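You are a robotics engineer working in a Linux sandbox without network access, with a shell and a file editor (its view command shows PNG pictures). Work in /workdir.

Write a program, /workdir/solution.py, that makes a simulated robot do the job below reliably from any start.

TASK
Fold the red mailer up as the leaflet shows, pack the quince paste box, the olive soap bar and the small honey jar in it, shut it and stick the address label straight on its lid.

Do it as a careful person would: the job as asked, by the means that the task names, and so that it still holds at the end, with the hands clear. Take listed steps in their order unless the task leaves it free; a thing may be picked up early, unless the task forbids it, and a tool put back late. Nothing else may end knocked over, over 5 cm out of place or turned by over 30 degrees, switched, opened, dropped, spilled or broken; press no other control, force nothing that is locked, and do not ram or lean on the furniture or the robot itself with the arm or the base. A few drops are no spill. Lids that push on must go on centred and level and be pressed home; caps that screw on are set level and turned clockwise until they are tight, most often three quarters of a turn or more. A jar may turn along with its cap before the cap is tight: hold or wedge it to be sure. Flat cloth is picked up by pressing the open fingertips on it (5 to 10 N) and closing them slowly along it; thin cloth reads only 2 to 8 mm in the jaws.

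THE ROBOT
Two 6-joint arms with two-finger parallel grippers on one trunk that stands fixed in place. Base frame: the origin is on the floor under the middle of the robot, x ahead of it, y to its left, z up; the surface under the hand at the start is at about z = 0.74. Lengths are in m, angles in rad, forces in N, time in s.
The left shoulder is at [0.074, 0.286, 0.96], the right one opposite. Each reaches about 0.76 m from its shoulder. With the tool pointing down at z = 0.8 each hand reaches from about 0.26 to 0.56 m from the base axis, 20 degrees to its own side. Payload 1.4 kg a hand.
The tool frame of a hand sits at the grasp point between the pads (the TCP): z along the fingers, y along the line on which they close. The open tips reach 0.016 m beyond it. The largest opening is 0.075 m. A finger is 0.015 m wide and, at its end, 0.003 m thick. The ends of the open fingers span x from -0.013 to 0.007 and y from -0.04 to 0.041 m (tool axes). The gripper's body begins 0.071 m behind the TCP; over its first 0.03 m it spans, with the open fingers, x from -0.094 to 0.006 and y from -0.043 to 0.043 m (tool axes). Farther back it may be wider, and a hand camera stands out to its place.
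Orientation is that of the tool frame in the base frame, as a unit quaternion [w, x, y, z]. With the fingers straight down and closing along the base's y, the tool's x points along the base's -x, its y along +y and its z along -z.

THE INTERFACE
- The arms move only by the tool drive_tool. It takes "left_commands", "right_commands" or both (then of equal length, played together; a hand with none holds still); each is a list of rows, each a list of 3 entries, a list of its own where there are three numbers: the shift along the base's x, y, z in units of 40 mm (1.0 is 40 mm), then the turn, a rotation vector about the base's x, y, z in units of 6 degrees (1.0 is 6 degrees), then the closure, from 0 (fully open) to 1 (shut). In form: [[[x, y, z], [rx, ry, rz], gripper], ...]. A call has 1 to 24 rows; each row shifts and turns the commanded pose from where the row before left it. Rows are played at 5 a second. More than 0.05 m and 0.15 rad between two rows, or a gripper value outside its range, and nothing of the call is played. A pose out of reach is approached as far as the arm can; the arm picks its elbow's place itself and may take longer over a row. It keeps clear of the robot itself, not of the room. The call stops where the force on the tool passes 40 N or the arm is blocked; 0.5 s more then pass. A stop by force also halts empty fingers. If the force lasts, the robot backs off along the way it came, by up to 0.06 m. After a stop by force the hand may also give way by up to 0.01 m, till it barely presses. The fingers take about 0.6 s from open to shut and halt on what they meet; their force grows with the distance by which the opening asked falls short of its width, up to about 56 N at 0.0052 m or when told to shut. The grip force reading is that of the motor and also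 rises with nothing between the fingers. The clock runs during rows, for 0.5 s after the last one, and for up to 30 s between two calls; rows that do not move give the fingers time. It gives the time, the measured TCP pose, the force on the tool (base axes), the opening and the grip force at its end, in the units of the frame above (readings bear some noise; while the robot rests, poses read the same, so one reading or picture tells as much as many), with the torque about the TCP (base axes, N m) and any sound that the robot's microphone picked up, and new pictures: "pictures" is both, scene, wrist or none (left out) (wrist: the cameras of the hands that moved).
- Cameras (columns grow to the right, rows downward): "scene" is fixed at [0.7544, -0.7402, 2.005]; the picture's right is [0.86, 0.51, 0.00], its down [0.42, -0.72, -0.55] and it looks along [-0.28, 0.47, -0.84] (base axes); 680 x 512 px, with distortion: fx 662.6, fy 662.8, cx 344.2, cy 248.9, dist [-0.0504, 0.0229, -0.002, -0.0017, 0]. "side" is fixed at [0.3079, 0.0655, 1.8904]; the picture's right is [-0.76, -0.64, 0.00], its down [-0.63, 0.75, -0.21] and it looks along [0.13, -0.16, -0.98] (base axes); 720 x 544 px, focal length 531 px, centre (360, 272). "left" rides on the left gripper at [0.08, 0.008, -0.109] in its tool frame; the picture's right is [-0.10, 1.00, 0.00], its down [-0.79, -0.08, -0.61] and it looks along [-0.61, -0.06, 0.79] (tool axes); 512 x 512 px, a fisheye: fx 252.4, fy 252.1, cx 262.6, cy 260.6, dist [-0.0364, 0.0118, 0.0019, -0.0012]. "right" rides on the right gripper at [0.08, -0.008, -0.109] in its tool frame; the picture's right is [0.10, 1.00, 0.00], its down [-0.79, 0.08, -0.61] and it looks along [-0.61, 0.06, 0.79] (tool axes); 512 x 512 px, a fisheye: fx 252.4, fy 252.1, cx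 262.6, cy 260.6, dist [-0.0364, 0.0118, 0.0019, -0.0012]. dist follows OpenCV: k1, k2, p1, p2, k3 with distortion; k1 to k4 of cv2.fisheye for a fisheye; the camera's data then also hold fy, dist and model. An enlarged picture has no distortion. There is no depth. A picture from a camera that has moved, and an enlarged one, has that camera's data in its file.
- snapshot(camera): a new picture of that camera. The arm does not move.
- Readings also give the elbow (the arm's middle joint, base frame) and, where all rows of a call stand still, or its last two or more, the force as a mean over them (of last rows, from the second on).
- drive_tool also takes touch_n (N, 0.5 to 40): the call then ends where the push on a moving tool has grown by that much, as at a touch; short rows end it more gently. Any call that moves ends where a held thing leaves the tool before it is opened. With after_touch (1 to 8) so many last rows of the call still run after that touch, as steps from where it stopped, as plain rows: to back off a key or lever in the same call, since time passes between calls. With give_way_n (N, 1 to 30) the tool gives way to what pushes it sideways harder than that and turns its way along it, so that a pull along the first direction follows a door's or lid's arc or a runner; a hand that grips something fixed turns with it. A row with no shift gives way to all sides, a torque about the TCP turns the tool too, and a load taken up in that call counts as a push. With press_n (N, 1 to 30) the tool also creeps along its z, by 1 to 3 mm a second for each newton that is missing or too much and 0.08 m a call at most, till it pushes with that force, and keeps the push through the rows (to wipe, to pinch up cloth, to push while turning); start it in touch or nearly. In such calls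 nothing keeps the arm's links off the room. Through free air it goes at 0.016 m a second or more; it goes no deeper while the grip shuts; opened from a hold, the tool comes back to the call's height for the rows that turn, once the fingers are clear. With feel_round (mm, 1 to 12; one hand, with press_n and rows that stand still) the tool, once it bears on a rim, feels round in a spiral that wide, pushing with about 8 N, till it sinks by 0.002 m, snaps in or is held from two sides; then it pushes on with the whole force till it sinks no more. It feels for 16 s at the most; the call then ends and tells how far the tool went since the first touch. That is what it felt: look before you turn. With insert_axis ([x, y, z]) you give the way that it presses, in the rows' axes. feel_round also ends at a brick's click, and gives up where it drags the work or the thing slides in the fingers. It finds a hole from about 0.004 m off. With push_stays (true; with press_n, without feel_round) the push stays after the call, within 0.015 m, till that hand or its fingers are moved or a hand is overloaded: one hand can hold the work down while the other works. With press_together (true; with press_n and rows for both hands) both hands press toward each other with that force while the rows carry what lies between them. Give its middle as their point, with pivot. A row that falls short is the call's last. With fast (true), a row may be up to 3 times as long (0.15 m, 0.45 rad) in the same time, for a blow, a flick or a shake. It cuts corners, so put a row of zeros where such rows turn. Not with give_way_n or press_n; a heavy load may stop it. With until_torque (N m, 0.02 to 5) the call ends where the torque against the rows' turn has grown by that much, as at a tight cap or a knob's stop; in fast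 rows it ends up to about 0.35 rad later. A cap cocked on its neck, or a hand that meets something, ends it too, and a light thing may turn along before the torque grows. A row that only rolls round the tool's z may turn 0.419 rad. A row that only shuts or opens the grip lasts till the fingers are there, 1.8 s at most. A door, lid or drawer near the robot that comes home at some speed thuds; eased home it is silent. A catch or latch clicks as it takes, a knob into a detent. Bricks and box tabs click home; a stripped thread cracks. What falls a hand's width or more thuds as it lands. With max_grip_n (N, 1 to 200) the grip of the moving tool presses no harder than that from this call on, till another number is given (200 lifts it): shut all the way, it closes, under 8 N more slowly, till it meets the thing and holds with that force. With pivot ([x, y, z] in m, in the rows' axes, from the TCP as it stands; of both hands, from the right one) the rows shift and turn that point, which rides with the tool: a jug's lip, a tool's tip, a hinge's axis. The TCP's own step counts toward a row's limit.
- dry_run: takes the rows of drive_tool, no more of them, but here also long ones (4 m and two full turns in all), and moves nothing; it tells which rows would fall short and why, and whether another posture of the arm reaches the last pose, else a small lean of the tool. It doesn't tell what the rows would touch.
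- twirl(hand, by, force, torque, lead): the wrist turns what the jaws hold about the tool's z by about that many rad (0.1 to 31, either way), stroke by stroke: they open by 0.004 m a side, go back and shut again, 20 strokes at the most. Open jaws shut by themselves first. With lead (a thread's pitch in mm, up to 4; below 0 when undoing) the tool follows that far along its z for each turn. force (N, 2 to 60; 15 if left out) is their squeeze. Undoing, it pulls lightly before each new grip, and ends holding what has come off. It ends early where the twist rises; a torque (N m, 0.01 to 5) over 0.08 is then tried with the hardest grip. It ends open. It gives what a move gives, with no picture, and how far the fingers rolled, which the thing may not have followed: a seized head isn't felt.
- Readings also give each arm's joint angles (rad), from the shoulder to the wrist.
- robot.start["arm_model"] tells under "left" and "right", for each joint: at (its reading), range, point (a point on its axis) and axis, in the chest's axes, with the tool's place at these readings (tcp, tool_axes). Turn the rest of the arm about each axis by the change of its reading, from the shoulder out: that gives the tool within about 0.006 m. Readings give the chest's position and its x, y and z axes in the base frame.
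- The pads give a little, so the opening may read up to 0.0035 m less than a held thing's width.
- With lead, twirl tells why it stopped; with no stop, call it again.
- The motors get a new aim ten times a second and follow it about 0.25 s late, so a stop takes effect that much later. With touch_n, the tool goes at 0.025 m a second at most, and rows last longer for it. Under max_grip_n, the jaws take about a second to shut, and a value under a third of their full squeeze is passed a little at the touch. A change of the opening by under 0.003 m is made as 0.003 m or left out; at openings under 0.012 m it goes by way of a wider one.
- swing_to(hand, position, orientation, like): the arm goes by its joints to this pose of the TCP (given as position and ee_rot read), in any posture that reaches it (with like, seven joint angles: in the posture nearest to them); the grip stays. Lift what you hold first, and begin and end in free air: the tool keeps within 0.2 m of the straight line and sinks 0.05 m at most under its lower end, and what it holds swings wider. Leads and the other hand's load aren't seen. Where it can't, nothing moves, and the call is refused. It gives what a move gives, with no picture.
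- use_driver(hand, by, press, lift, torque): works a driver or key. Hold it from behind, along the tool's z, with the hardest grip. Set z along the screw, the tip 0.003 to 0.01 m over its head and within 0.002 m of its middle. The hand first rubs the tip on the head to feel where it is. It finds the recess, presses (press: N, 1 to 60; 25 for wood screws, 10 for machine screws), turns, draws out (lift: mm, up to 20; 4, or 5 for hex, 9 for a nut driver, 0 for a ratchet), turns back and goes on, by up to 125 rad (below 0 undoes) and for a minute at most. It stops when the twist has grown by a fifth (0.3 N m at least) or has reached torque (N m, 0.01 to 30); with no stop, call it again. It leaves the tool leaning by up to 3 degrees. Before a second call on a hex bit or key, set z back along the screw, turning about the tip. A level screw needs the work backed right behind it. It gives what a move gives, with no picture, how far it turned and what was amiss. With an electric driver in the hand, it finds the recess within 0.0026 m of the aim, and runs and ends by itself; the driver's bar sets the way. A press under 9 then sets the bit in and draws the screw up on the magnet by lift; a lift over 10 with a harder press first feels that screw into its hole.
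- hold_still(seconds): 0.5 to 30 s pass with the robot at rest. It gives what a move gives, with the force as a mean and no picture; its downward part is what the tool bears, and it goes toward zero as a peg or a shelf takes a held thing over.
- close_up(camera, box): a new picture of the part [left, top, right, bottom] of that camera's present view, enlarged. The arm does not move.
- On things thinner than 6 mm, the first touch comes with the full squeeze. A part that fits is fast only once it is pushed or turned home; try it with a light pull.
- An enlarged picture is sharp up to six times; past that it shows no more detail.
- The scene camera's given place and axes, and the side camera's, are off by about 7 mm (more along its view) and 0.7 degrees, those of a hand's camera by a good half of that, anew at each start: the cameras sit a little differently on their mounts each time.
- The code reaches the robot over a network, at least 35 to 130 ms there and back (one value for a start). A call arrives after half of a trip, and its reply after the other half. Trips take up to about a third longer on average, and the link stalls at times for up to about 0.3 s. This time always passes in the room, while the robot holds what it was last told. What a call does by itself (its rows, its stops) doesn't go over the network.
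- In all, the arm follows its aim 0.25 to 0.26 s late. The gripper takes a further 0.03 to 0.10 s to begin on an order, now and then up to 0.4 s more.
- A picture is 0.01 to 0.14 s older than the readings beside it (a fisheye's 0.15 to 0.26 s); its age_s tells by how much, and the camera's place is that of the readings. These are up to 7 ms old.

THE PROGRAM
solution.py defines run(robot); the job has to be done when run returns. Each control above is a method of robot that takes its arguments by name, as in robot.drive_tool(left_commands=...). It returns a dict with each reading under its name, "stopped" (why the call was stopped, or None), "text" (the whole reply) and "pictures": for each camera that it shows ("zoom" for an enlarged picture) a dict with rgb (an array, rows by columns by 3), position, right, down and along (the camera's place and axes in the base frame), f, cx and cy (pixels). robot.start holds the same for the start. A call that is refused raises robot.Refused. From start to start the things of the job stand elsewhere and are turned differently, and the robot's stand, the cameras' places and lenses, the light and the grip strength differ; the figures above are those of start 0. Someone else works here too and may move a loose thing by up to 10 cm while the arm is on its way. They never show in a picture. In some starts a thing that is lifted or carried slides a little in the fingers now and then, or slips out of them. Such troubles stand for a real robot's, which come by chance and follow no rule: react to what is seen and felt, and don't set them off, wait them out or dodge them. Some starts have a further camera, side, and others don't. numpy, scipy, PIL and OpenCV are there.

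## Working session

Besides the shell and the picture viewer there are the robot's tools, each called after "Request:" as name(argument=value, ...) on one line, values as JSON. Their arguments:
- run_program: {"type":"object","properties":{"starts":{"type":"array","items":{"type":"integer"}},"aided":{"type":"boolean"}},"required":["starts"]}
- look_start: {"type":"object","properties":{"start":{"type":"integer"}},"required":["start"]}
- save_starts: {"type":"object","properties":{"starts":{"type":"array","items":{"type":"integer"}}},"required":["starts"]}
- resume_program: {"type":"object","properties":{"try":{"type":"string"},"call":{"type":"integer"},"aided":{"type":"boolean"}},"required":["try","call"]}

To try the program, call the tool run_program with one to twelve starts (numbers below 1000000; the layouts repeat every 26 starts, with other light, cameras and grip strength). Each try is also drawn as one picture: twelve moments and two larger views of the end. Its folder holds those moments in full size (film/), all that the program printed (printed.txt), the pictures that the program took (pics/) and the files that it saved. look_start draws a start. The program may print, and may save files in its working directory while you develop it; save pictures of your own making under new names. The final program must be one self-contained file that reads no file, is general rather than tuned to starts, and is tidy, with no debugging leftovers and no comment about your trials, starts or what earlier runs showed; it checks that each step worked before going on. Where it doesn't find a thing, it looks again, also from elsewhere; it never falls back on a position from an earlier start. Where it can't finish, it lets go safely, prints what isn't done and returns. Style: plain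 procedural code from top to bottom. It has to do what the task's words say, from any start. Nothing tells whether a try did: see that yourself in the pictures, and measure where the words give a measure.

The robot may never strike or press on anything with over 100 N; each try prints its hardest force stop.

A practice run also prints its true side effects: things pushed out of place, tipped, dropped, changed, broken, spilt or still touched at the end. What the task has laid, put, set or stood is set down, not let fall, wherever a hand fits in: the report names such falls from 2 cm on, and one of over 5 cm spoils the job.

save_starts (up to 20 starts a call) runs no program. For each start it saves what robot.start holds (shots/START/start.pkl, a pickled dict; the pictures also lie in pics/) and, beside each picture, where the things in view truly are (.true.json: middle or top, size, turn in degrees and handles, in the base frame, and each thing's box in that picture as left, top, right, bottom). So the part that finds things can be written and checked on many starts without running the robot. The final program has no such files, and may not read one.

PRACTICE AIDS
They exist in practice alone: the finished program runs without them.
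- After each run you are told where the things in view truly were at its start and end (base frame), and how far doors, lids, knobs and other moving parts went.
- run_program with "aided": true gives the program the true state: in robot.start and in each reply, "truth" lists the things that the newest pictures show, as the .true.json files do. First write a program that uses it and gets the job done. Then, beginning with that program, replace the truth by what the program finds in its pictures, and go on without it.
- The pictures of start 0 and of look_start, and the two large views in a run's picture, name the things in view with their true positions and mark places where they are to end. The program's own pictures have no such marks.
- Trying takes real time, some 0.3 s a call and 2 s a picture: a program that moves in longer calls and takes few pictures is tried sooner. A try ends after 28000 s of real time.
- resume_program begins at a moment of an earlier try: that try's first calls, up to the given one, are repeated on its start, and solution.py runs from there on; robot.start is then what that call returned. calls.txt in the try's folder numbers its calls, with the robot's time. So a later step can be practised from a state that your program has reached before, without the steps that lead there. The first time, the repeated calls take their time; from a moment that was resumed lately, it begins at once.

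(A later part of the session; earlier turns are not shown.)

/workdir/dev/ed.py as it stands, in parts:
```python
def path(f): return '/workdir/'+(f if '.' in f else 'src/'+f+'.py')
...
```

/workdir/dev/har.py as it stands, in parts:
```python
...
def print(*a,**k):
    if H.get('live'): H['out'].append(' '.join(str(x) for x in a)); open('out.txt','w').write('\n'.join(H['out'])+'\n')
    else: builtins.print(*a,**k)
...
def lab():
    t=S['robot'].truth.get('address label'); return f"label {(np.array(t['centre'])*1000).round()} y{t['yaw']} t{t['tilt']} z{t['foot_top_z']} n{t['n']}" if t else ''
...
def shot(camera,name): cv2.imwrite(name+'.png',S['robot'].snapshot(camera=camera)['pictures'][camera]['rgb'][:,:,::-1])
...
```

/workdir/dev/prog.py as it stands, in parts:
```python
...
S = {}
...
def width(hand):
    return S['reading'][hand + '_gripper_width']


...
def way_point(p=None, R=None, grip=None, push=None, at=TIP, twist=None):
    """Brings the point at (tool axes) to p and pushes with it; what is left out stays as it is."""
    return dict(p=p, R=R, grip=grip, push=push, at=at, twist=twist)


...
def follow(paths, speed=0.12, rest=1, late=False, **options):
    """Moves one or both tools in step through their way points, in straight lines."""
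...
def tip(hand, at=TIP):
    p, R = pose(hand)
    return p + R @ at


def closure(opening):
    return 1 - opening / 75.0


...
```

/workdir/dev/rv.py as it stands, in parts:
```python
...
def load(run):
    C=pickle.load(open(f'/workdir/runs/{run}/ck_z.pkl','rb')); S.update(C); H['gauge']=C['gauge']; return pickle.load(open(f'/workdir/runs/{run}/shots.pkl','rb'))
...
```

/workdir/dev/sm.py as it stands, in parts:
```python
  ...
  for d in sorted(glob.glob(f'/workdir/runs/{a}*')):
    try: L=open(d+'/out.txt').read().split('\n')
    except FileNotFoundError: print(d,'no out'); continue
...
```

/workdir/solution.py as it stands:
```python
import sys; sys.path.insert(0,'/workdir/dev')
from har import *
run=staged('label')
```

```bash
cd /workdir; grep -l "took" runs/*/out.txt | wc -l; grep -h "took" runs/*/out.txt | wc -l; grep "took" runs/*/out.txt | awk '{print}' | sed 's/runs\///; s/\/out.txt//' | grep -v "8[89][0-9]\.\]\|9[0-9][0-9]\.\]" | cut -c1-170; echo; grep "not in the fingers" runs/*/out.txt | cut -c1-100 | grep -v 109_start48
```

```text
34
42
086_start9:795 took (1, 30) 0.0 label [ 641. -374.  782.] y-52.0 t88 z[0.74, 0.825] n795
090_start3:715 took (-1, 65) 0.0003 label [ 331. -383.  873.] y-109.0 t68 z[0.833, 0.912] n715
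090_start5:742 took (-1, 30) 0.0 label [ 411. -524.  815.] y-121.0 t0 z[0.814, 0.816] n742
091_start17:748 took (-1, 30) 0.0 label [ 552. -362.  815.] y-90.0 t1 z[0.814, 0.816] n748
109_start29:917 took (-1, 65) 0.0 label [ 341. -386.  815.] y-110.0 t0 z[0.815, 0.816] n917
109_start29:953 took (-1, 60) 0.0002 label [ 351. -387.  871.] y-110.0 t64 z[0.833, 0.91] n953
109_start48:837 took (-1, 30) 0.0 label [ 650. -344.  779.] y-77.0 t65 z[0.74, 0.817] n837
109_start48:876 took (-1, 30) 0.0 label [ 650. -344.  779.] y-77.0 t65 z[0.74, 0.817] n876
109_start48:912 took (-1, 30) 0.0 label [ 650. -344.  779.] y-77.0 t65 z[0.74, 0.817] n912
109_start48:948 took (-1, 30) 0.0 label [ 650. -344.  779.] y-77.0 t65 z[0.74, 0.817] n948
109_start48:983 took (-1, 30) 0.0 label [ 650. -344.  779.] y-77.0 t65 z[0.74, 0.817] n983
109_start48:1018 took (-1, 30) 0.0 label [ 650. -344.  779.] y-77.0 t65 z[0.74, 0.817] n1018

runs/090_start5/out.txt:  balk 748 lay_label:1979 the label is not in the fingers
runs/091_start17/out.txt:  balk 755 lay_label:1993 the label is not in the fingers
runs/109_start29/out.txt:  balk 925 lay_label:2060 the label is not in the fingers
```

```bash
cd /workdir; cat > /tmp/a.py <<'E'
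import sys,pickle; sys.path.insert(0,'/workdir/dev')
from har import *
run='109_start48'
sh=pickle.load(open(f'/workdir/runs/{run}/shots.pkl','rb'))
t=[]
for s in sh:
    if s['n'] in (826,831,866,871): t.append(cv2.resize(s['picture']['rgb'][106:406,106:406],(500,500),interpolation=cv2.INTER_CUBIC))
cv2.imwrite('/tmp/m.png',np.vstack([np.hstack(t[:2]),np.hstack(t[2:])])[...,::-1])
E
python3 /tmp/a.py; tail -30 runs/109_start48/printed.txt
```

```text
Trouble('the label is not on the lid')
```

View /tmp/m.png

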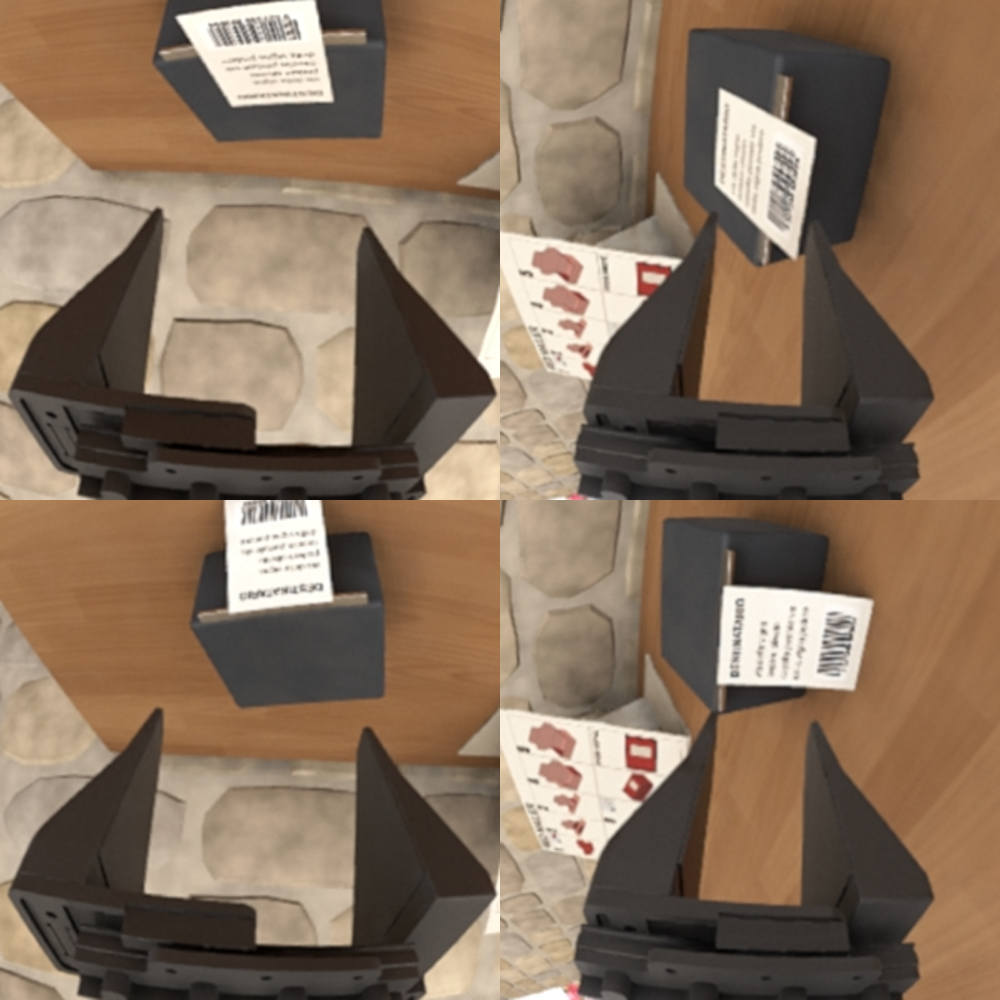

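```bash
cd /workdir; for f in $(grep -l took runs/*/out.txt); do awk -v f=$f '/offset/{if(t){print f, p, "|", t, "|", $0; t=""} else p=$0} /took/{t=$0}' $f; done | sed 's/runs\///; s/\/out.txt//; s/ n[0-9]*//g; s/label//g; s/offset//g; s/z\[[^]]*\]//g; s/  */ /g' | cut -c1-200
```

```text
086_start9 | 795 took (1, 30) 0.0 [ 641. -374. 782.] y-52.0 t88 | 802 None [ 641. -374. 782.] y-52.0 t88 
088_start9 788 [ -0.8 1.5 -11.2 -0.9] [ 667. -373. 815.] y-55.0 t0 | 796 took (1, 30) 0.0002 [ 677. -371. 886.] y-56.0 t36 | 803 [ 7.8 -6. -0.5] [458. 26. 843.] y-54.0 t38 
089_start4 716 [-0.9 -0.8 -6.9 -0.6] [ 647. -505. 815.] y-54.0 t0 | 724 took (1, 15) 0.0002 [ 656. -502. 893.] y-54.0 t22 | 731 [ 7.2 -5.2 -0.2] [443. 17. 847.] y-54.0 t38 
090_start1 714 [ 0.9 2.1 -6.2 0.4] [ 674. -245. 815.] y-92.0 t0 | 720 took (-1, 30) 0.0003 [ 682. -243. 894.] y-92.0 t35 | 727 [ 7.2 -0.5 -1.4] [435. 18. 846.] y-89.0 t37 
090_start10 756 [-0.9 0.8 -1.9 -0.2] [ 462. -442. 815.] y-67.0 t0 | 762 took (1, 30) 0.0005 [ 469. -440. 890.] y-67.0 t36 | 769 [ 6.5 -5.5 -0.5] [440. 14. 847.] y-52.0 t38 
090_start14 649 [-0.9 1.7 -5.6 0. ] [ 490. -370. 815.] y-88.0 t0 | 654 took (-1, 30) 0.0003 [ 498. -370. 894.] y-88.0 t36 | 660 [12.2 -0.8 0.2] [438. 22. 846.] y-88.0 t38 
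090_start15 712 [-1.7 3. -4.7 0.4] [ 441. -369. 815.] y-98.0 t0 | 717 took (-1, 40) 0.0005 [ 448. -369. 890.] y-98.0 t45 | 721 [ 4.5 1. -0.9] [438. 19. 845.] y-88.0 t38 
090_start3 710 [-0.8 0.4 -4.7 0. ] [ 333. -383. 815.] y-110.0 t0 | 715 took (-1, 65) 0.0003 [ 331. -383. 873.] y-109.0 t68 | 722 [ 5.8 0.8 -1.8] [445. 24. 845.] y-90.0 t38 
090_start5 734 [-2.2 3. -7.2 -0.4] [ 410. -524. 815.] y-121.0 t0 | 742 took (-1, 30) 0.0 [ 411. -524. 815.] y-121.0 t0 | 748 None [ 411. -524. 815.] y-121.0 t0 
090_start5 766 [-0.4 2.6 -7.8 0.6] [ 411. -524. 815.] y-121.0 t0 | 774 took (-1, 30) 0.0002 [ 423. -529. 891.] y-120.0 t36 | 781 [ 7.2 0.8 -0.6] [449. 22. 846.] y-88.0 t38 
090_start6 696 [ 0.2 1.7 -3.8 0. ] [ 532. -446. 815.] y-114.0 t0 | 701 took (-1, 30) 0.0003 [ 539. -449. 893.] y-113.0 t36 | 708 [ 1.5 -1.8 -0.9] [444. 16. 852.] y-89.0 t38 
090_start7 707 [ 0. 1.7 -5.9 0.2] [ 515. -490. 815.] y-86.0 t0 | 715 took (1, 30) 0.0005 [ 524. -496. 889.] y-88.0 t36 | 722 [ 2.5 -5. -1.6] [444. 10. 843.] y-56.0 t39 
090_start8 757 [-0.4 2.4 -6.6 -0.2] [ 378. -458. 815.] y-102.0 t0 | 763 took (1, 35) 0.0003 [ 382. -460. 888.] y-102.0 t41 | 770 [ 2.8 -2. -0.8] [451. 16. 845.] y-55.0 t38 
091_start0 712 [ 0.9 1.9 -7.8 0. ] [ 514. -346. 815.] y-90.0 t0 | 719 took (-1, 30) 0.0002 [ 525. -346. 894.] y-90.0 t37 | 726 [ 2. 5.2 -1. ] [438. 20. 849.] y-90.0 t38 
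091_start11 915 [ 1.1 0.9 -4.7 -0.2] [ 344. -366. 815.] y-111.0 t0 | 921 took (-1, 55) 0.0002 [ 348. -366. 883.] y-110.0 t59 | 928 [ 2.2 -0.5 -1.6] [445. 17. 848.] y-90.0 t38 
091_start12 751 [ 1.9 2.6 -2.8 -0.2] [ 523. -316. 815.] y-128.0 t0 | 757 took (-1, 30) 0.0004 [ 528. -322. 889.] y-128.0 t36 | 764 [-3. -2. -1.2] [447. 13. 844.] y-89.0 t39 
091_start13 794 [-0.2 0.4 -4.7 0.2] [ 469. -307. 815.] y-66.0 t0 | 800 took (1, 30) 0.0003 [ 477. -305. 892.] y-67.0 t36 | 807 [ 7. -3.8 -1.4] [445. 17. 846.] y-52.0 t38 
091_start16 741 [-2.1 0.9 -3.1 -0.4] [ 352. -498. 815.] y-105.0 t0 | 747 took (1, 30) 0.0005 [ 359. -498. 891.] y-105.0 t37 | 754 [-0.5 1.8 0.4] [441. 17. 849.] y-55.0 t38 
091_start17 743 [-1.5 0.4 -1.9 -0.2] [ 552. -362. 815.] y-90.0 t0 | 748 took (-1, 30) 0.0 [ 552. -362. 815.] y-90.0 t1 | 755 None [ 552. -362. 815.] y-90.0 t1 
091_start17 773 [-1.3 0.4 -1.6 0.8] [ 552. -362. 815.] y-90.0 t1 | 781 took (-1, 30) 0.0004 [ 562. -362. 894.] y-90.0 t35 | 788 [-4. 2.2 -1.8] [437. 22. 851.] y-91.0 t38 
091_start18 692 [-2.4 0.4 -5. -0.8] [ 640. -295. 815.] y-54.0 t0 | 697 took (1, 30) 0.0003 [ 646. -291. 889.] y-55.0 t36 | 704 [-2.8 4. -0.2] [446. 20. 847.] y-50.0 t38 
091_start19 659 [ 0. 0.6 -6.9 -0.6] [ 669. -369. 815.] y-63.0 t0 | 665 took (1, 30) 0.0003 [ 674. -362. 889.] y-63.0 t36 | 672 [-1. 3.8 0.5] [448. 26. 848.] y-51.0 t39 
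091_start2 799 [-0.4 1.1 -3.1 0.8] [ 626. -261. 815.] y-108.0 t0 | 805 took (-1, 30) 0.0004 [ 632. -264. 890.] y-108.0 t36 | 812 [-4.5 -1.5 -1.9] [444. 18. 854.] y-91.0 t38 
091_start4 628 [ 0.6 0.2 -6.9 -0.4] [ 647. -505. 815.] y-54.0 t0 | 634 took (1, 15) 0.0002 [ 656. -502. 893.] y-54.0 t22 | 641 [ 8. -6.2 -1. ] [447. 19. 849.] y-55.0 t37 
091_start9 747 [-0.2 1.1 -8.1 1.3] [ 667. -373. 815.] y-55.0 t0 | 753 took (1, 30) 0.0002 [ 671. -368. 891.] y-55.0 t36 | 760 [ 3.2 0.8 -0.2] [453. 25. 850.] y-53.0 t38 
109_start29 911 [-0.6 -0.2 -4.4 0.8] [ 333. -383. 815.] y-110.0 t0 | 917 took (-1, 65) 0.0 [ 341. -386. 815.] y-110.0 t0 | 925 None [ 341. -386. 815.] y-110.0 t0 
109_start29 948 [-0.9 0. -4.4 -0.2] [ 341. -386. 815.] y-110.0 t0 | 953 took (-1, 60) 0.0002 [ 351. -387. 871.] y-110.0 t64 | 960 [16.8 -3.2 -1.8] [463. 23. 842.] y-87.0 t38 
109_start31 822 [-1.9 2.1 -7.2 -0.6] [ 410. -524. 815.] y-121.0 t0 | 827 took (-1, 30) 0.0003 [ 417. -528. 894.] y-121.0 t36 | 835 [-1.2 5.8 -0.8] [448. 24. 844.] y-89.0 t38 
109_start32 835 [ 0.2 1.7 -3.1 0.8] [ 532. -446. 815.] y-114.0 t0 | 839 took (-1, 30) 0.0004 [ 541. -449. 897.] y-114.0 t36 | 847 [ 0.5 -2.5 -1.5] [442. 14. 847.] y-90.0 t38 
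109_start33 857 [ 0.9 1.7 -3.4 0.8] [ 515. -490. 815.] y-86.0 t0 | 861 took (1, 30) 0.0002 [ 525. -488. 889.] y-87.0 t36 | 869 [ 6. 0.5 -0.1] [436. 19. 848.] y-57.0 t38 
109_start34 918 [ 0.6 2.4 -3.8 0. ] [ 378. -458. 815.] y-102.0 t0 | 923 took (1, 35) 0.0003 [ 385. -460. 889.] y-102.0 t41 | 931 [ 1.5 -1.5 -0.4] [455. 22. 854.] y-59.0 t38 
109_start46 791 [-1.1 1.1 -5.9 0.4] [ 372. -303. 815.] y-81.0 t0 | 797 took (-1, 55) 0.0004 [ 371. -303. 885.] y-81.0 t59 | 805 [-2.5 1.8 -0.4] [436. 28. 852.] y-90.0 t38 
109_start47 846 [ 1.3 0.6 -8.8 0.4] [ 513. -482. 815.] y-71.0 t0 | 850 took (1, 30) 0.0003 [ 522. -478. 887.] y-72.0 t36 | 858 [ 3. -1.2 -1. ] [451. 24. 843.] y-54.0 t39 
109_start48 831 [ 1.1 1.9 -3.1 1.7] [ 685. -336. 815.] y-76.0 t0 | 837 took (-1, 30) 0.0 [ 650. -344. 779.] y-77.0 t65 | 845 None [ 650. -344. 779.] y-77.0 t65 
109_start48 871 [ -6.4 -13.9 6.6 12.9] [ 650. -344. 779.] y-77.0 t65 | 876 took (-1, 30) 0.0 [ 650. -344. 779.] y-77.0 t65 | 884 None [ 650. -344. 779.] y-77.0 t65 
109_start48 906 [-7.5 -2.8 0.9 12.8] [ 650. -344. 779.] y-77.0 t65 | 912 took (-1, 30) 0.0 [ 650. -344. 779.] y-77.0 t65 | 920 None [ 650. -344. 779.] y-77.0 t65 
109_start48 942 [ -7.3 -3.4 -13.8 3.8] [ 650. -344. 779.] y-77.0 t65 | 948 took (-1, 30) 0.0 [ 650. -344. 779.] y-77.0 t65 | 956 None [ 650. -344. 779.] y-77.0 t65 
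109_start48 978 [ -5.6 -3. -17.8 9. ] [ 650. -344. 779.] y-77.0 t65 | 983 took (-1, 30) 0.0 [ 650. -344. 779.] y-77.0 t65 | 991 None [ 650. -344. 779.] y-77.0 t65 
109_start48 1013 [ -3.8 -3.8 -15.6 13.1] [ 650. -344. 779.] y-77.0 t65 | 1018 took (-1, 30) 0.0 [ 650. -344. 779.] y-77.0 t65 | 1026 None [ 650. -344. 779.] y-77.0 t65 
109_start49 792 [-0.2 2.1 -3.4 0.2] [ 452. -315. 815.] y-86.0 t0 | 798 took (-1, 40) 0.0004 [ 461. -316. 884.] y-86.0 t46 | 806 [3.5 4.8 0. ] [452. 23. 847.] y-89.0 t38 
109_start50 874 [ 0.4 1.3 -5.6 0.2] [ 524. -286. 815.] y-74.0 t0 | 880 took (-1, 30) 0.0002 [ 534. -284. 891.] y-74.0 t36 | 888 [ 4. 1.2 -0.8] [444. 21. 848.] y-90.0 t37 
109_start51 841 [ 0.6 0. -1.6 -0.6] [ 426. -422. 815.] y-97.0 t0 | 846 took (1, 30) 0.0004 [ 433. -424. 893.] y-98.0 t36 | 854 [ 2. -1.5 -2. ] [439. 15. 852.] y-58.0 t38 
```

```bash
cd /workdir; cat src/b_vision.py; cat dev/use.sh
```

```text
# ---------------------------------------------------------------- the mailer's shape
# The mailer's frame has x to its right and y toward its lid. Its state is x, y, yaw and the angle of every crease.

def both_sides(half):
    return half + [(-x, y) for x, y in half[::-1]]


def panel_table():
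    """For each panel its parent, a point of its crease, the way out from there and its outline (mm, lying flat)."""
    table = {'base': ('base', (0, 0), (0, 1), both_sides([(98.3, -61.5), (98.3, 61.5)])),
             'front': ('base', (0, -61.5), (0, -1), both_sides([(95.3, -124.4), (95.3, -61.5)])),
             'back': ('base', (0, 61.5), (0, 1), both_sides([(95.3, 61.5), (95.3, 124.6)])),
             'lid': ('back', (0, 124.6), (0, 1), both_sides([(87.3, 124.6), (87.3, 244.3)])),
             'tuck': ('lid', (0, 244.3), (0, 1), both_sides([(82, 244.3), (82, 280), (76.1, 294.1), (62, 300)]))}
    ear = [(95.3, 66), (147.5, 66), (151.5, 70), (151.5, 106.5), (127.6, 119.7), (95.3, 122)]
    wing = [(87.3, 127), (96, 128.8), (116, 142.7), (130, 160.3), (140.3, 177.5), (140.3, 218.2), (87.3, 237)]
    parts = {'front ear': ('front', 95.3, [(x, -y) for x, y in ear]), 'back ear': ('back', 95.3, ear),
             'wing': ('lid', 87.3, wing),
             'outer': ('base', 98.3, [(98.3, -62.4), (161.3, -62.4), (161.3, 62.4), (98.3, 62.4)]),
             'top': ('outer', 161.3, [(161.3, -58.4), (168, -58.4), (168, 58.4), (161.3, 58.4)]),
             'inner': ('top', 168, [(168, -58.4), (228.3, -55), (228.3, 55), (168, 58.4)])}
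    for side, sign in OUT.items():
        for name, (parent, crease, outline) in parts.items():
            table[f'{side} {name}'] = (f'{side} {parent}' if parent in parts else parent, (sign * crease, 0), (sign, 0),
                                       [(sign * x, y) for x, y in outline])
    return table


def along_outline(outline, step, inset=0.0):
    """Points along a convex outline, and the outward normal at each."""
    points, normals = [], []
    for a, b in zip(outline, np.roll(outline, -1, 0)):
        length = np.linalg.norm(b - a)
        normal = cross(unit(b - a), Z)
        for s in np.arange(inset, length - inset, step):
            points.append(a + s * (b - a) / length)
            normals.append(normal * np.sign(normal @ (a - outline.mean(0))))
    return np.array(points).reshape(-1, 3), np.array(normals).reshape(-1, 3)


def within(panel, points):
    """How far flat points lie inside a panel."""
    corners, normals = SIDES[panel]
    return ((corners * normals).sum(1) - points @ normals.T).min(-1)


def edge_table():
    """Points on the panels' edges: their panel, place, outward normal, and whether the card is cut there."""
    parts = [along_outline(outline, 0.006, 0.004) for outline in OUTLINE]
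    owner = np.concatenate([[i] * len(part[0]) for i, part in enumerate(parts)])
    points, normals = (np.vstack(column) for column in zip(*parts))
    cut = np.all([within(i, points + 0.0007 * normals) < 0 for i in range(len(NAMES))], 0)
    x, y = np.abs(points[:, 0]) / MM, points[:, 1] / MM
    plain = ~((x > 225) & (np.abs(np.abs(y) - 32.5) < 13)) & ~((x < 13) & (y < -120))
    return owner[plain], points[plain], normals[plain], cut[plain]


PANELS = panel_table()
NAMES = list(PANELS)
SLOT = {name: 2 + i for i, name in enumerate(NAMES) if i}
CHAINS = [[SLOT[a], SLOT[b]] for a, b in (('back', 'lid'), ('lid', 'tuck'), ('left outer', 'left inner'), ('right outer', 'right inner'))]
PARENT = [NAMES.index(panel[0]) for panel in PANELS.values()]
CREASE = [vec(*panel[1], 1.5) * MM for panel in PANELS.values()]
CREASE_AXIS = [cross(vec(*panel[2], 0), Z) for panel in PANELS.values()]
OUTLINE = [np.array([(x, y, 1.5) for x, y in panel[3]]) * MM for panel in PANELS.values()]
SIDES = [along_outline(outline, 1.0) for outline in OUTLINE]
RIM = [along_outline(outline, 0.03)[0] for outline in OUTLINE]
EDGES = edge_table()


def panel_frames(state):
    R, t = [about(Z, state[2])], [vec(state[0], state[1], TABLE)]
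    for i in range(1, len(NAMES)):
        fold = about(CREASE_AXIS[i], state[2 + i])
        t.append(t[PARENT[i]] + R[PARENT[i]] @ (CREASE[i] - fold @ CREASE[i]))
        R.append(R[PARENT[i]] @ fold)
    return np.array(R), np.array(t)


def mailer_outlines(state):
    return [rim @ R.T + t for rim, R, t in zip(RIM, *panel_frames(state))]


# ---------------------------------------------------------------- pictures

CARD_COLOUR = vec(157, 61, 54)


def project(view, points):
    """Pixels at which a view shows points of the base frame."""
    x, y, z = np.moveaxis((points - view['p']) @ view['R'], -1, 0)
    k = view['dist']
    if view['fisheye']:
        r = np.hypot(x, y) + 1e-12
        t = np.minimum(np.arctan2(r, z), 1.5)
        scale = t * (1 + t ** 2 * (k[0] + t ** 2 * (k[1] + t ** 2 * (k[2] + t ** 2 * k[3])))) / r
        a, b = x * scale, y * scale
    else:
        a, b = x / np.maximum(z, 0.05), y / np.maximum(z, 0.05)
        r2 = np.minimum(a * a + b * b, 1.5)
        scale = 1 + r2 * (k[0] + r2 * (k[1] + r2 * k[4]))
        a, b = (a * scale + 2 * k[2] * a * b + k[3] * (r2 + 2 * a * a),
                b * scale + k[2] * (r2 + 2 * b * b) + 2 * k[3] * a * b)
    return np.stack([view['f'] * a + view['cx'], view['fy'] * b + view['cy']], -1)


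def sample(image, pixels, outside=0.0):
    return map_coordinates(image, [pixels[..., 1], pixels[..., 0]], order=1, cval=outside)


def redness(rgb):
    return (rgb[..., 0] - 2 * rgb[..., 1] + rgb[..., 2]) / (rgb.sum(-1) + 30)


def white_balance(picture):
    """The gains that give the card its usual colour, in a picture of the whole blank."""
    rgb = cv2.blur(picture['rgb'].astype('f4'), (5, 5))
    red = redness(rgb)
    gains = CARD_COLOUR / np.median(rgb[red >= 0.85 * np.percentile(red, 98)] + 1, 0)
    return gains / gains.mean()


def new_view(picture, gains):
    """A picture with its camera, and what in it is red card and what may hide the card."""
    rgb = cv2.GaussianBlur((picture['rgb'] * gains).astype('f4'), (0, 0), 0.6)
    light, red = rgb.mean(-1), redness(rgb)
    grey = np.ptp(rgb, axis=-1) < 0.33 * rgb.max(-1) + 3
    card = np.where(grey, -0.15, np.clip((red - 0.21) / 0.08, -1, 1)).astype('f4')
    return dict(rgb=rgb, red=red, hand=(grey & (light < 100)).astype('f4'), card=card,
                p=np.array(picture['position']), R=nearest_rotation(np.array([picture[k] for k in ('right', 'down', 'along')]).T),
                f=picture['f'], fy=picture.get('fy', picture['f']), cx=picture['cx'], cy=picture['cy'],
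                dist=picture.get('dist', np.zeros(5)), fisheye=picture.get('model') == 'fisheye')


def camera_pose(view, errors):
    """Where a hand camera really was, given the errors of its arm and of its mount."""
    p, R = true_chain(S[view['arm']], view['q'], view['way'], errors)[:2]
    return p + R @ (view['mount'][0] + errors[12:15]), R @ turn(errors[15:18]) @ view['mount'][1]


def photograph(camera):
    if camera in HANDS:
        come_to_rest(camera)
    picture, gains = S['robot'].snapshot(camera=camera)['pictures'][camera], S['gains'].setdefault(camera, [])
    if not S['rounds'] or not gains:
        gains.append(white_balance(picture))
    view = new_view(picture, np.median(gains, 0))
    if camera in HANDS:
        p, R = chain(S[camera], joints(camera))[:2]
        view.update(arm=camera, q=joints(camera), way=S[camera]['way'].copy(), mount=(R.T @ (view['p'] - p), R.T @ view['R']))
        view['p'], view['R'] = camera_pose(view, S[camera]['errors'])
    return view


def cover(view, outlines, layer):
    """Sum of a layer of the picture over what the outlines cover."""
    pixels = np.round(project(view, np.vstack(outlines)) * 16).astype(np.int32)
    mask = np.zeros(layer.shape, np.uint8)
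    for polygon in np.split(pixels, np.cumsum([len(outline) for outline in outlines])[:-1]):
        cv2.fillPoly(mask, [polygon], 1, shift=4)
    return cv2.mean(layer, mask)[0] * cv2.countNonZero(mask)


def climb(score, start, steps, rounds=4):
    """Pattern search for the best score; the steps halve each round."""
    best, value = np.array(start, float), score(np.array(start, float))
    for size in 0.5 ** np.arange(rounds):
        for _ in range(12):
            before = value
            for step in np.diag(steps)[np.nonzero(steps)] * size:
                for trial in best + step, best - step:
                    new = score(trial)
                    if new > value:
                        best, value = trial, new
                        break
            if value == before:
                break
    return best, value


def outline_score(views):
    return lambda state: sum(cover(view, mailer_outlines(state), view['card']) for view in views)


def strikes(eye, points, frames, skip):
    """The least share of the way from the eye to each point at which the line of sight meets a panel."""
    least = np.full(len(points), np.inf)
    for i, (R, t) in enumerate(zip(*frames)):
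        start, ray = (eye - t) @ R, (points - eye) @ R
        for level in 0.0003, 0.0027:
            share = (level - start[2]) / (ray[:, 2] + 1e-12)
            met = (within(i, start + share[:, None] * ray) > 0) & (share > 0) & (skip != i)
            least = np.where(met, np.minimum(least, share), least)
    return least


def seen_edges(view, frames):
    """Points where this view has to show red card ending: their panel, place and the way out of the red."""
    owner, points, normals, cut = EDGES
    R, t = frames[0][owner], frames[1][owner]
    points, normals = np.einsum('nij,nj->ni', R, points) + t, np.einsum('nij,nj->ni', R, normals)
    ray = points - view['p']
    pixel = np.linalg.norm(ray, axis=1, keepdims=True) / view['f']
    ray = ray / (pixel * view['f'])
    facing = -(ray * R[:, :, 2]).sum(1, keepdims=True)
    out = cross(cross(normals, R[:, :, 2]), ray)
    out *= np.sign((out * normals).sum(1, keepdims=True)) / np.linalg.norm(out, axis=1, keepdims=True)
    points = points + 0.0015 * np.where(cut[:, None], np.sign(facing) * R[:, :, 2], out)
    free = np.isinf(strikes(view['p'], points + 2 * pixel * out, frames, owner))
    rim = cut & (-(ray * normals).sum(1) * 0.003 > 1.1 * pixel[:, 0])
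    rim &= strikes(view['p'], points + 0.7 * pixel * out, frames, owner) > 0.995
    keep = (free | rim) & (np.abs(facing[:, 0]) > 0.12)
    return owner[keep], points[keep], out[keep]


def find_edges(view, layer, points, out, span):
    """Looks across predicted edges for the drop of a layer: offsets in pixels, their gradients, and what was found."""
    at = project(view, points)
    slopes = np.stack([project(view, points + 1e-4 * axis) - at for axis in np.eye(3)], -1) / 1e-4
    tangent = np.einsum('nij,nj->ni', slopes, cross(out, points - view['p']))
    normal = tangent[:, ::-1] * (1, -1) / np.linalg.norm(tangent, axis=1, keepdims=True)
    normal *= np.sign(np.einsum('ni,nij,nj->n', normal, slopes, out))[:, None]
    steps = np.arange(-span - 2.5, span + 2.6, 0.5)
    line = at[:, None] + steps[:, None] * normal[:, None]
    level, hidden = sample(layer, line), sample(view['hand'], line, 1.0)
    drop = (level[:, 2:-6] - level[:, 6:-2]) * (level[:, 2:-6] > 0.2)
    merit = np.minimum(drop, 0.25) * np.exp(-0.5 * (steps[4:-4] / span) ** 2) + 0.3 * drop
    i, k = np.arange(len(at)), 1 + merit[:, 1:-1].argmax(1)
    for _ in range(2):
        k = np.clip(k + (drop[i, k + 1] > drop[i, k]) - (drop[i, k - 1] > drop[i, k]).astype(int), 1, drop.shape[1] - 2)
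    before, peak, after = drop[i, k - 1], drop[i, k], drop[i, k + 1]
    offset = steps[k + 4] + np.clip(0.25 * (before - after) / np.minimum(before - 2 * peak + after, -1e-6), -0.5, 0.5)
    shown = sample(view['hand'], at[:, None] + vec(-1.5, 2.5)[:, None] * normal[:, None], 1.0).max(1) < 0.5
    return offset, np.einsum('ni,nij->nj', normal, slopes), (peak > 0.05) & (hidden[i, k + 8] < 0.5), shown


def fit_mailer(views, state, spread, spans=(8, 5, 3, 2, 2), slack=(0.001, 0.005)):
    """Fits the mailer's state, and the cameras' poses within their slack, to the edges of the red card."""
    spread = np.r_[spread, np.tile(np.repeat(slack, 3), len(views))]
    change, size = np.zeros(len(spread)), len(state)
    for span in spans:
        now = state + change[:size]
        frames = R, t = panel_frames(now)
        rows, offsets, found, shown, owners, moved = [], [], [], [], [], []
        for n, view in enumerate(views):
            own = slice(size + 6 * n, size + 6 * n + 6)
            view = {**view, 'p': view['p'] + change[own][:3], 'R': turn(change[own][3:]) @ view['R']}
            owner, points, out = seen_edges(view, frames)
            offset, slope, good, clear = find_edges(view, view['red'], points, out, span)
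            J = np.zeros((len(points), len(spread)))
            J[:, :2], J[:, 2] = slope[:, :2], np.radians(cross(points - t[0], slope)[:, 2])
            J[:, own] = -np.hstack([slope, cross(points - view['p'], slope)])
            carrier = owner.copy()
            for i in range(len(NAMES) - 1, 0, -1):
                J[:, 2 + i] = (carrier == i) * np.radians(cross(points - R[i] @ CREASE[i] - t[i], slope) @ R[i] @ CREASE_AXIS[i])
                carrier[carrier == i] = PARENT[i]
            for store, item in zip((rows, offsets, found, shown, owners, moved), (J, offset, good, clear, owner, view)):
                store.append(item)
        J, offset, found, shown, owner = (np.concatenate(part) for part in (rows, offsets, found, shown, owners))
        J, scale, step = J * spread, max(0.6, span / 4), np.zeros(len(spread))
        for _ in range(5):
            weight = 0.25 * found / (scale ** 2 + (offset - J @ step) ** 2)
            information = J.T @ (J * weight[:, None]) + np.eye(len(spread))
            step = np.linalg.solve(information, J.T @ (weight * offset) - change / (spread + 1e-12))
        change += step * spread
    fits = found & (np.abs(offset - J @ step) < 1.2)
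    return dict(state=state + change[:size], views=moved, fitting=int(fits.sum()), share=fits.sum() / max(1, (fits | shown).sum()),
                doubt=np.linalg.inv(information) * np.outer(spread, spread),
                panels={name: (int(fits[owner == i].sum()), int((fits | shown)[owner == i].sum())) for i, name in enumerate(NAMES)})


def search_blank(views):
    """The flat blank's state from its outline, wherever on the table it lies."""
    score, flat = outline_score(views), np.zeros(len(NAMES) - 1)
    places = [vec(x, y) for x in np.arange(0.26, 0.7, 0.07) for y in np.arange(-0.35, 0.4, 0.07)]
    blot = lambda c: [vec(*c, TABLE) + 0.13 * vec(*heading(a), 0) for a in range(0, 360, 30)]
    middle = max(places, key=lambda c: sum(cover(view, [np.array(blot(c))], view['card']) for view in views))
    steps = np.r_[0.03, 0.03, 8, flat]
    starts = [climb(score, np.r_[middle - 0.055 * heading(yaw + 90), yaw, flat], steps, 1) for yaw in range(0, 360, 20)]
    starts.sort(key=lambda start: -start[1])
    return max((climb(score, start[0], steps / 2) for start in starts[:3]), key=lambda result: result[1])[0]


# ---------------------------------------------------------------- finding the goods and the label
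# A thing's place is x, y and the bearing of its long side. A tint is log(red / green) and log(green / blue), less the table's.

QUINCE, SOAP, JAR, LABEL = 'quince paste box', 'olive soap bar', 'small honey jar', 'address label'
THINGS = {QUINCE: dict(hand='left', size=(70, 45), levels=(0, 6, 12, 18), tint=(0.08, 0.26)),
          SOAP: dict(hand='left', size=(65, 42), levels=(0, 6, 12, 18), tint=(-0.35, 0.02)),
          JAR: dict(hand='right', size=(41, 41), levels=(32, 38), glass=(0, 8, 16, 24), tint=(-0.12, 0.26)),
          LABEL: dict(hand='right', size=(85, 60), levels=(75,), tint=(-0.3, -0.35))}
TINTS = [(0, 0), (0.7, -0.25), (-0.3, -0.35)]


def oblong(length, breadth):
    corners = np.array([(1, 1, 0), (0, 1, 0), (-1, 1, 0), (-1, 0, 0), (-1, -1, 0), (0, -1, 0), (1, -1, 0), (1, 0, 0)])
    return corners * vec(length, breadth, 0) / 2


def circle(radius):
    return np.array([radius * vec(*heading(a), 0) for a in range(0, 360, 20)])


def footprint(name, place, grown=0.0):
    length, breadth = (np.array(THINGS[name]['size']) + 2 * grown) * MM
    outline = circle(length / 2) if name == JAR else oblong(length, breadth)
    return outline @ about(Z, place[2]).T + vec(place[0], place[1], TABLE)


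def tints(view, near):
    """Each pixel's tint and brightness, relative to the table's about a point; None if the view shows too little of it."""
    logs = np.log(view['rgb'] + 6)
    tint, light = logs[..., :2] - logs[..., 1:], view['rgb'].mean(-1)
    warmth = np.minimum(view['rgb'][..., 0] - view['rgb'][..., 1], view['rgb'][..., 1] - view['rgb'][..., 2])
    ground = np.stack(np.meshgrid(np.arange(0.28, 0.68, 0.015), np.arange(-0.55, 0.55, 0.015), TABLE), -1).reshape(-1, 3)
    pixels = project(view, ground[np.argsort(np.linalg.norm(ground - near, axis=1))])
    pixels = pixels[sample(view['card'], pixels) < -0.9][:400]
    if len(pixels) < 20:
        return None
    usual = lambda layer: np.median(sample(layer, pixels))
    return tint - (usual(tint[..., 0]), usual(tint[..., 1])), light / usual(light), warmth / usual(warmth)


def table_edge(view, side):
    """How far to the left (side -1) or right (side 1) the table is seen to go on."""
    layers, edge = tints(view, vec(0.46, -0.42 * side, TABLE)), 0.5
    while layers and edge < 0.7:
        pixels = project(view, np.array([(x, -side * (edge + 0.01), TABLE) for x in np.arange(0.32, 0.6, 0.01)]))
        if (sample(np.linalg.norm(layers[0], axis=-1), pixels, 1.0) < 0.07).mean() < 0.3:
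            break
        edge += 0.01
    return edge


def likeness(view, name, near):
    """For each pixel how much it looks like this thing, from -1 to 1; print on it is filled in."""
    layers = tints(view, near)
    if layers is None:
        return -np.ones_like(view['red'])
    tint, light, warmth = layers
    own = THINGS[name]['tint']
    others = np.min([np.linalg.norm(tint - other, axis=-1) for other in TINTS if other != own], 0)
    layer = np.clip((others - np.linalg.norm(tint - own, axis=-1)) / 0.12, -1, 1)
    if name == LABEL:
        layer = np.minimum(layer, np.clip((light - 1.1) / 0.4, -1, 1))
    if name == QUINCE:
        layer = np.maximum(layer, np.clip((warmth - 1.45) / 0.2, -1, 1))
    size = 2 * int(0.005 * view['f'] / np.linalg.norm(near - view['p'])) + 1
    return cv2.morphologyEx(layer.astype('f4'), cv2.MORPH_CLOSE, cv2.getStructuringElement(cv2.MORPH_ELLIPSE, (size, size)))


def seek(view, name, near, radius, floor=0.0):
    """The place of a thing within a radius of a point, or None if this view does not show it there."""
    levels = (np.array(THINGS[name]['levels']) + floor) * MM
    whole = np.r_[(np.array(THINGS[name].get('glass', ())) + floor) * MM, levels]
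    near = vec(near[0], near[1], TABLE + levels[-1])
    layer = likeness(view, name, near)
    steps = np.arange(-radius - 0.06, radius + 0.06, 0.004)
    grid = near + np.stack(np.meshgrid(steps, steps, 0), -1)[:, :, 0]
    plan = sample(layer, project(view, grid), -1.0)
    size = THINGS[name]['size'][1] // 10 * 2 + 1
    contrast = cv2.blur(plan, (size, size)) - cv2.blur(plan, (3 * size, 3 * size))
    contrast[(np.linalg.norm(grid - near, axis=-1) > radius) | (grid[..., 0] > 0.76) | (grid[..., 0] < 0.17)] = -9
    solid = lambda place, heights, grown=0.0: [footprint(name, place, grown) + height * Z for height in heights]
    like, unlike, ones = np.maximum(layer, 0), np.minimum(layer, 0), np.ones_like(layer)
    score = lambda place: cover(view, solid(place, whole), like) + cover(view, solid(place, levels), unlike)
    for _ in range(3):
        peak = grid[np.unravel_index(contrast.argmax(), contrast.shape)]
        starts = [vec(*peak[:2], yaw) for yaw in ((0,) if name == JAR else (0, 45, 90, 135))]
        place = max((climb(score, start, vec(0.006, 0.006, 12 * (name != JAR)), 5) for start in starts), key=lambda result: result[1])[0]
        (value, area), body, wide = (vec(cover(view, outlines, layer), cover(view, outlines, ones))
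                                     for outlines in (solid(place, levels), solid(place, whole), solid(place, whole, 14)))
        if area > 80 and value > 0.4 * area and (wide - body)[0] < -0.25 * (wide - body)[1]:
            return vec(*place[:2], wrap(place[2], 180))
        contrast[np.linalg.norm(grid - peak, axis=-1) < 0.04] = -9
    return None
#!/bin/bash
# use.sh 'python expression for run'
printf "import sys; sys.path.insert(0,'/workdir/dev')\nfrom har import *\n%s\n" "$1" > /workdir/solution.py
```

```bash
cd /workdir; cat > dev/xl.py <<'E'
from har import *
import har
def rep(tag):
    har.print(tag,'tip',tip('right')*1000,'w',width('right')*1000,'f',S['reading']['right_ft_force'],'g',S['reading']['right_grasp_force'],lab())
def steps():
    shot('right','s0'); rep('start')
    for i,o in enumerate((26,20,14,8,0)):
        follow({'right':[way_point(grip=closure(o))]},rest=4,max_grip_n=20); shot('right',f's{i+1}'); rep(o)
E
dev/use.sh "from xl import *
run=at_call('109_start48',835,steps)"; cat solution.py; sed -n '828,838p' runs/109_start48/calls.txt
```

```text
import sys; sys.path.insert(0,'/workdir/dev')
from har import *
from xl import *
run=at_call('109_start48',835,steps)
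828 1357.5 s drive_tool
829 1358.8 s drive_tool
830 1359.9 s hold_still
831 1359.9 s snapshot
832 1361.2 s drive_tool
833 1362.5 s drive_tool
834 1363.5 s drive_tool
835 1364.5 s drive_tool
836 1368.0 s drive_tool
837 1371.6 s drive_tool
838 1374.6 s drive_tool
```

Request:
resume_program(try="109_start48", call=835, aided=true)

```text
start 48: the program ran to its end; ended at 1374 s after 11 calls; force stops 0; side effects: none; picture: runs/110_start48/film.png
truly, at the start (base frame, m): red mailer middle [0.451, 0.062, 0.741], turned -69.0 degrees; quince paste box middle [0.499, 0.503, 0.749], turned 10.0 degrees; red mailer inside top [0.455, 0.064, 0.743], turned -69.0 degrees; olive soap bar middle [0.663, 0.361, 0.749], turned -19.0 degrees; small honey jar middle [0.398, -0.28, 0.759], turned 123.0 degrees; address label middle [0.685, -0.336, 0.815], turned -76.0 degrees; red mailer left inner wall middle [0.38, 0.248, 0.741], turned to 0.0 degrees (shut 90.0, open 0.0); red mailer left wall top middle [0.392, 0.216, 0.741], turned to 0.0 degrees (shut 90.0, open 0.0); red mailer left outer wall middle [0.405, 0.184, 0.741], turned to 0.0 degrees (shut 90.0, open 0.0); red mailer right front ear middle [0.409, -0.085, 0.741], turned to -0.0 degrees (shut 90.0, open 0.0); red mailer left front ear middle [0.322, 0.144, 0.741], turned to -0.0 degrees (shut 90.0, open 0.0); red mailer left back ear middle [0.493, 0.209, 0.741], turned to 0.0 degrees (shut 90.0, open 0.0); red mailer front wall middle [0.365, 0.029, 0.741], turned to 0.0 degrees (shut 90.0, open 0.0); red mailer right outer wall middle [0.498, -0.059, 0.741], turned to 0.0 degrees (shut 90.0, open 0.0); red mailer right wall top middle [0.51, -0.092, 0.741], turned to 0.0 degrees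 (shut 90.0, open 0.0); red mailer right inner wall middle [0.523, -0.124, 0.741], turned to 0.0 degrees (shut 90.0, open 0.0)
truly, at the end (base frame, m): red mailer middle [0.433, 0.021, 0.741], turned -86.0 degrees; quince paste box middle [0.43, 0.064, 0.752], turned 4.0 degrees; red mailer inside top [0.437, 0.022, 0.743], turned -86.0 degrees; olive soap bar middle [0.417, -0.005, 0.752], turned -85.0 degrees; small honey jar middle [0.468, -0.017, 0.762], turned 126.0 degrees; address label middle [0.65, -0.344, 0.779], turned -77.0 degrees; label feeder middle [0.724, -0.326, 0.777], turned -76.0 degrees; red mailer left wall top middle [0.427, 0.116, 0.804], turned to 94.2 degrees (shut 90.0, open 0.0); red mailer left front ear middle [0.392, 0.114, 0.772], turned to 89.7 degrees (shut 90.0, open 0.0); red mailer left outer wall middle [0.426, 0.12, 0.773], turned to 89.6 degrees (shut 90.0, open 0.0); red mailer left lid wing middle [0.428, 0.109, 0.779], turned to 89.0 degrees (shut 90.0, open 0.0); red mailer left inner wall middle [0.427, 0.113, 0.773], turned to 85.1 degrees (shut 90.0, open 0.0); red mailer left back ear middle [0.46, 0.119, 0.771], turned to 89.6 degrees (shut 90.0, open 0.0); red mailer right back ear middle [0.473, -0.071, 0.771], turned to 89.6 degrees (shut 90.0, open 0.0); red mailer lid middle [0.434, 0.021, 0.802], turned to 91.2 degrees (shut 90.0, open 0.0); red mailer front wall middle [0.372, 0.017, 0.773], turned to 89.4 degrees (shut 90.0, open 0.0)
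truly, parts that move: red mailer left inner wall turns from 90 (shut) to 0 (open) degrees: 0 at the start, -1.1 to 110.3 on the way, 85.1 at the end; red mailer left wall top turns from 90 (shut) to 0 (open) degrees: 0 at the start, -1.1 to 99.3 on the way, 94.2 at the end; red mailer left outer wall turns from 90 (shut) to 0 (open) degrees: 0 at the start, -0.6 to 90.4 on the way, 89.6 at the end; red mailer right front ear turns from 90 (shut) to 0 (open) degrees: -0 at the start, -75 to 161.9 on the way, 89.5 at the end; red mailer left front ear turns from 90 (shut) to 0 (open) degrees: -0 at the start, -77.6 to 167.9 on the way, 89.7 at the end; red mailer left back ear turns from 90 (shut) to 0 (open) degrees: 0 at the start, -77.5 to 148.7 on the way, 89.6 at the end; red mailer front wall turns from 90 (shut) to 0 (open) degrees: 0 at the start, 0 to 160.8 on the way, 89.4 at the end; red mailer right outer wall turns from 90 (shut) to 0 (open) degrees: 0 at the start, -0.1 to 90.4 on the way, 89.6 at the end
```

```bash
cd /workdir; cat runs/110_start48/out.txt; cat > /tmp/a.py <<'E'
import cv2,numpy as np,sys
t=[cv2.resize(cv2.imread(f'/workdir/runs/{sys.argv[1]}/s{i}.png')[150:330,180:360],(420,420),interpolation=cv2.INTER_CUBIC) for i in range(6)]
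cv2.imwrite('/tmp/m.png',np.vstack([np.hstack(t[:3]),np.hstack(t[3:])]))
E
cp /tmp/a.py dev/six.py; python3 dev/six.py 110_start48
```

```text
start tip [ 661.2 -347.3  822.7] w 33.9 f [1.0, -1.2, 2.2] g 0.0 label [ 674. -341.  831.] y-78.0 t68 z[0.789, 0.873] n836
26 tip [ 659.7 -343.6  819.4] w 26.3 f [-0.2, -0.8, 3.4] g 0.1 label [ 650. -344.  779.] y-77.0 t65 z[0.74, 0.817] n838
20 tip [ 659.7 -343.6  819.4] w 20.400000000000002 f [-0.4, -0.2, 3.9] g 0.0 label [ 650. -344.  779.] y-77.0 t65 z[0.74, 0.817] n840
14 tip [ 659.6 -343.6  818.8] w 13.700000000000001 f [-0.5, -0.3, 3.2] g 0.1 label [ 650. -344.  779.] y-77.0 t65 z[0.74, 0.817] n842
8 tip [ 659.6 -343.   818.8] w 10.6 f [-0.4, 0.0, 2.4] g 0.0 label [ 650. -344.  779.] y-77.0 t65 z[0.74, 0.817] n844
0 tip [ 659.3 -343.   818.4] w 0.0 f [-0.3, 0.1, 2.5] g 40.5 label [ 650. -344.  779.] y-77.0 t65 z[0.74, 0.817] n846
== ck z call 846 t=1374.0 real=9
```

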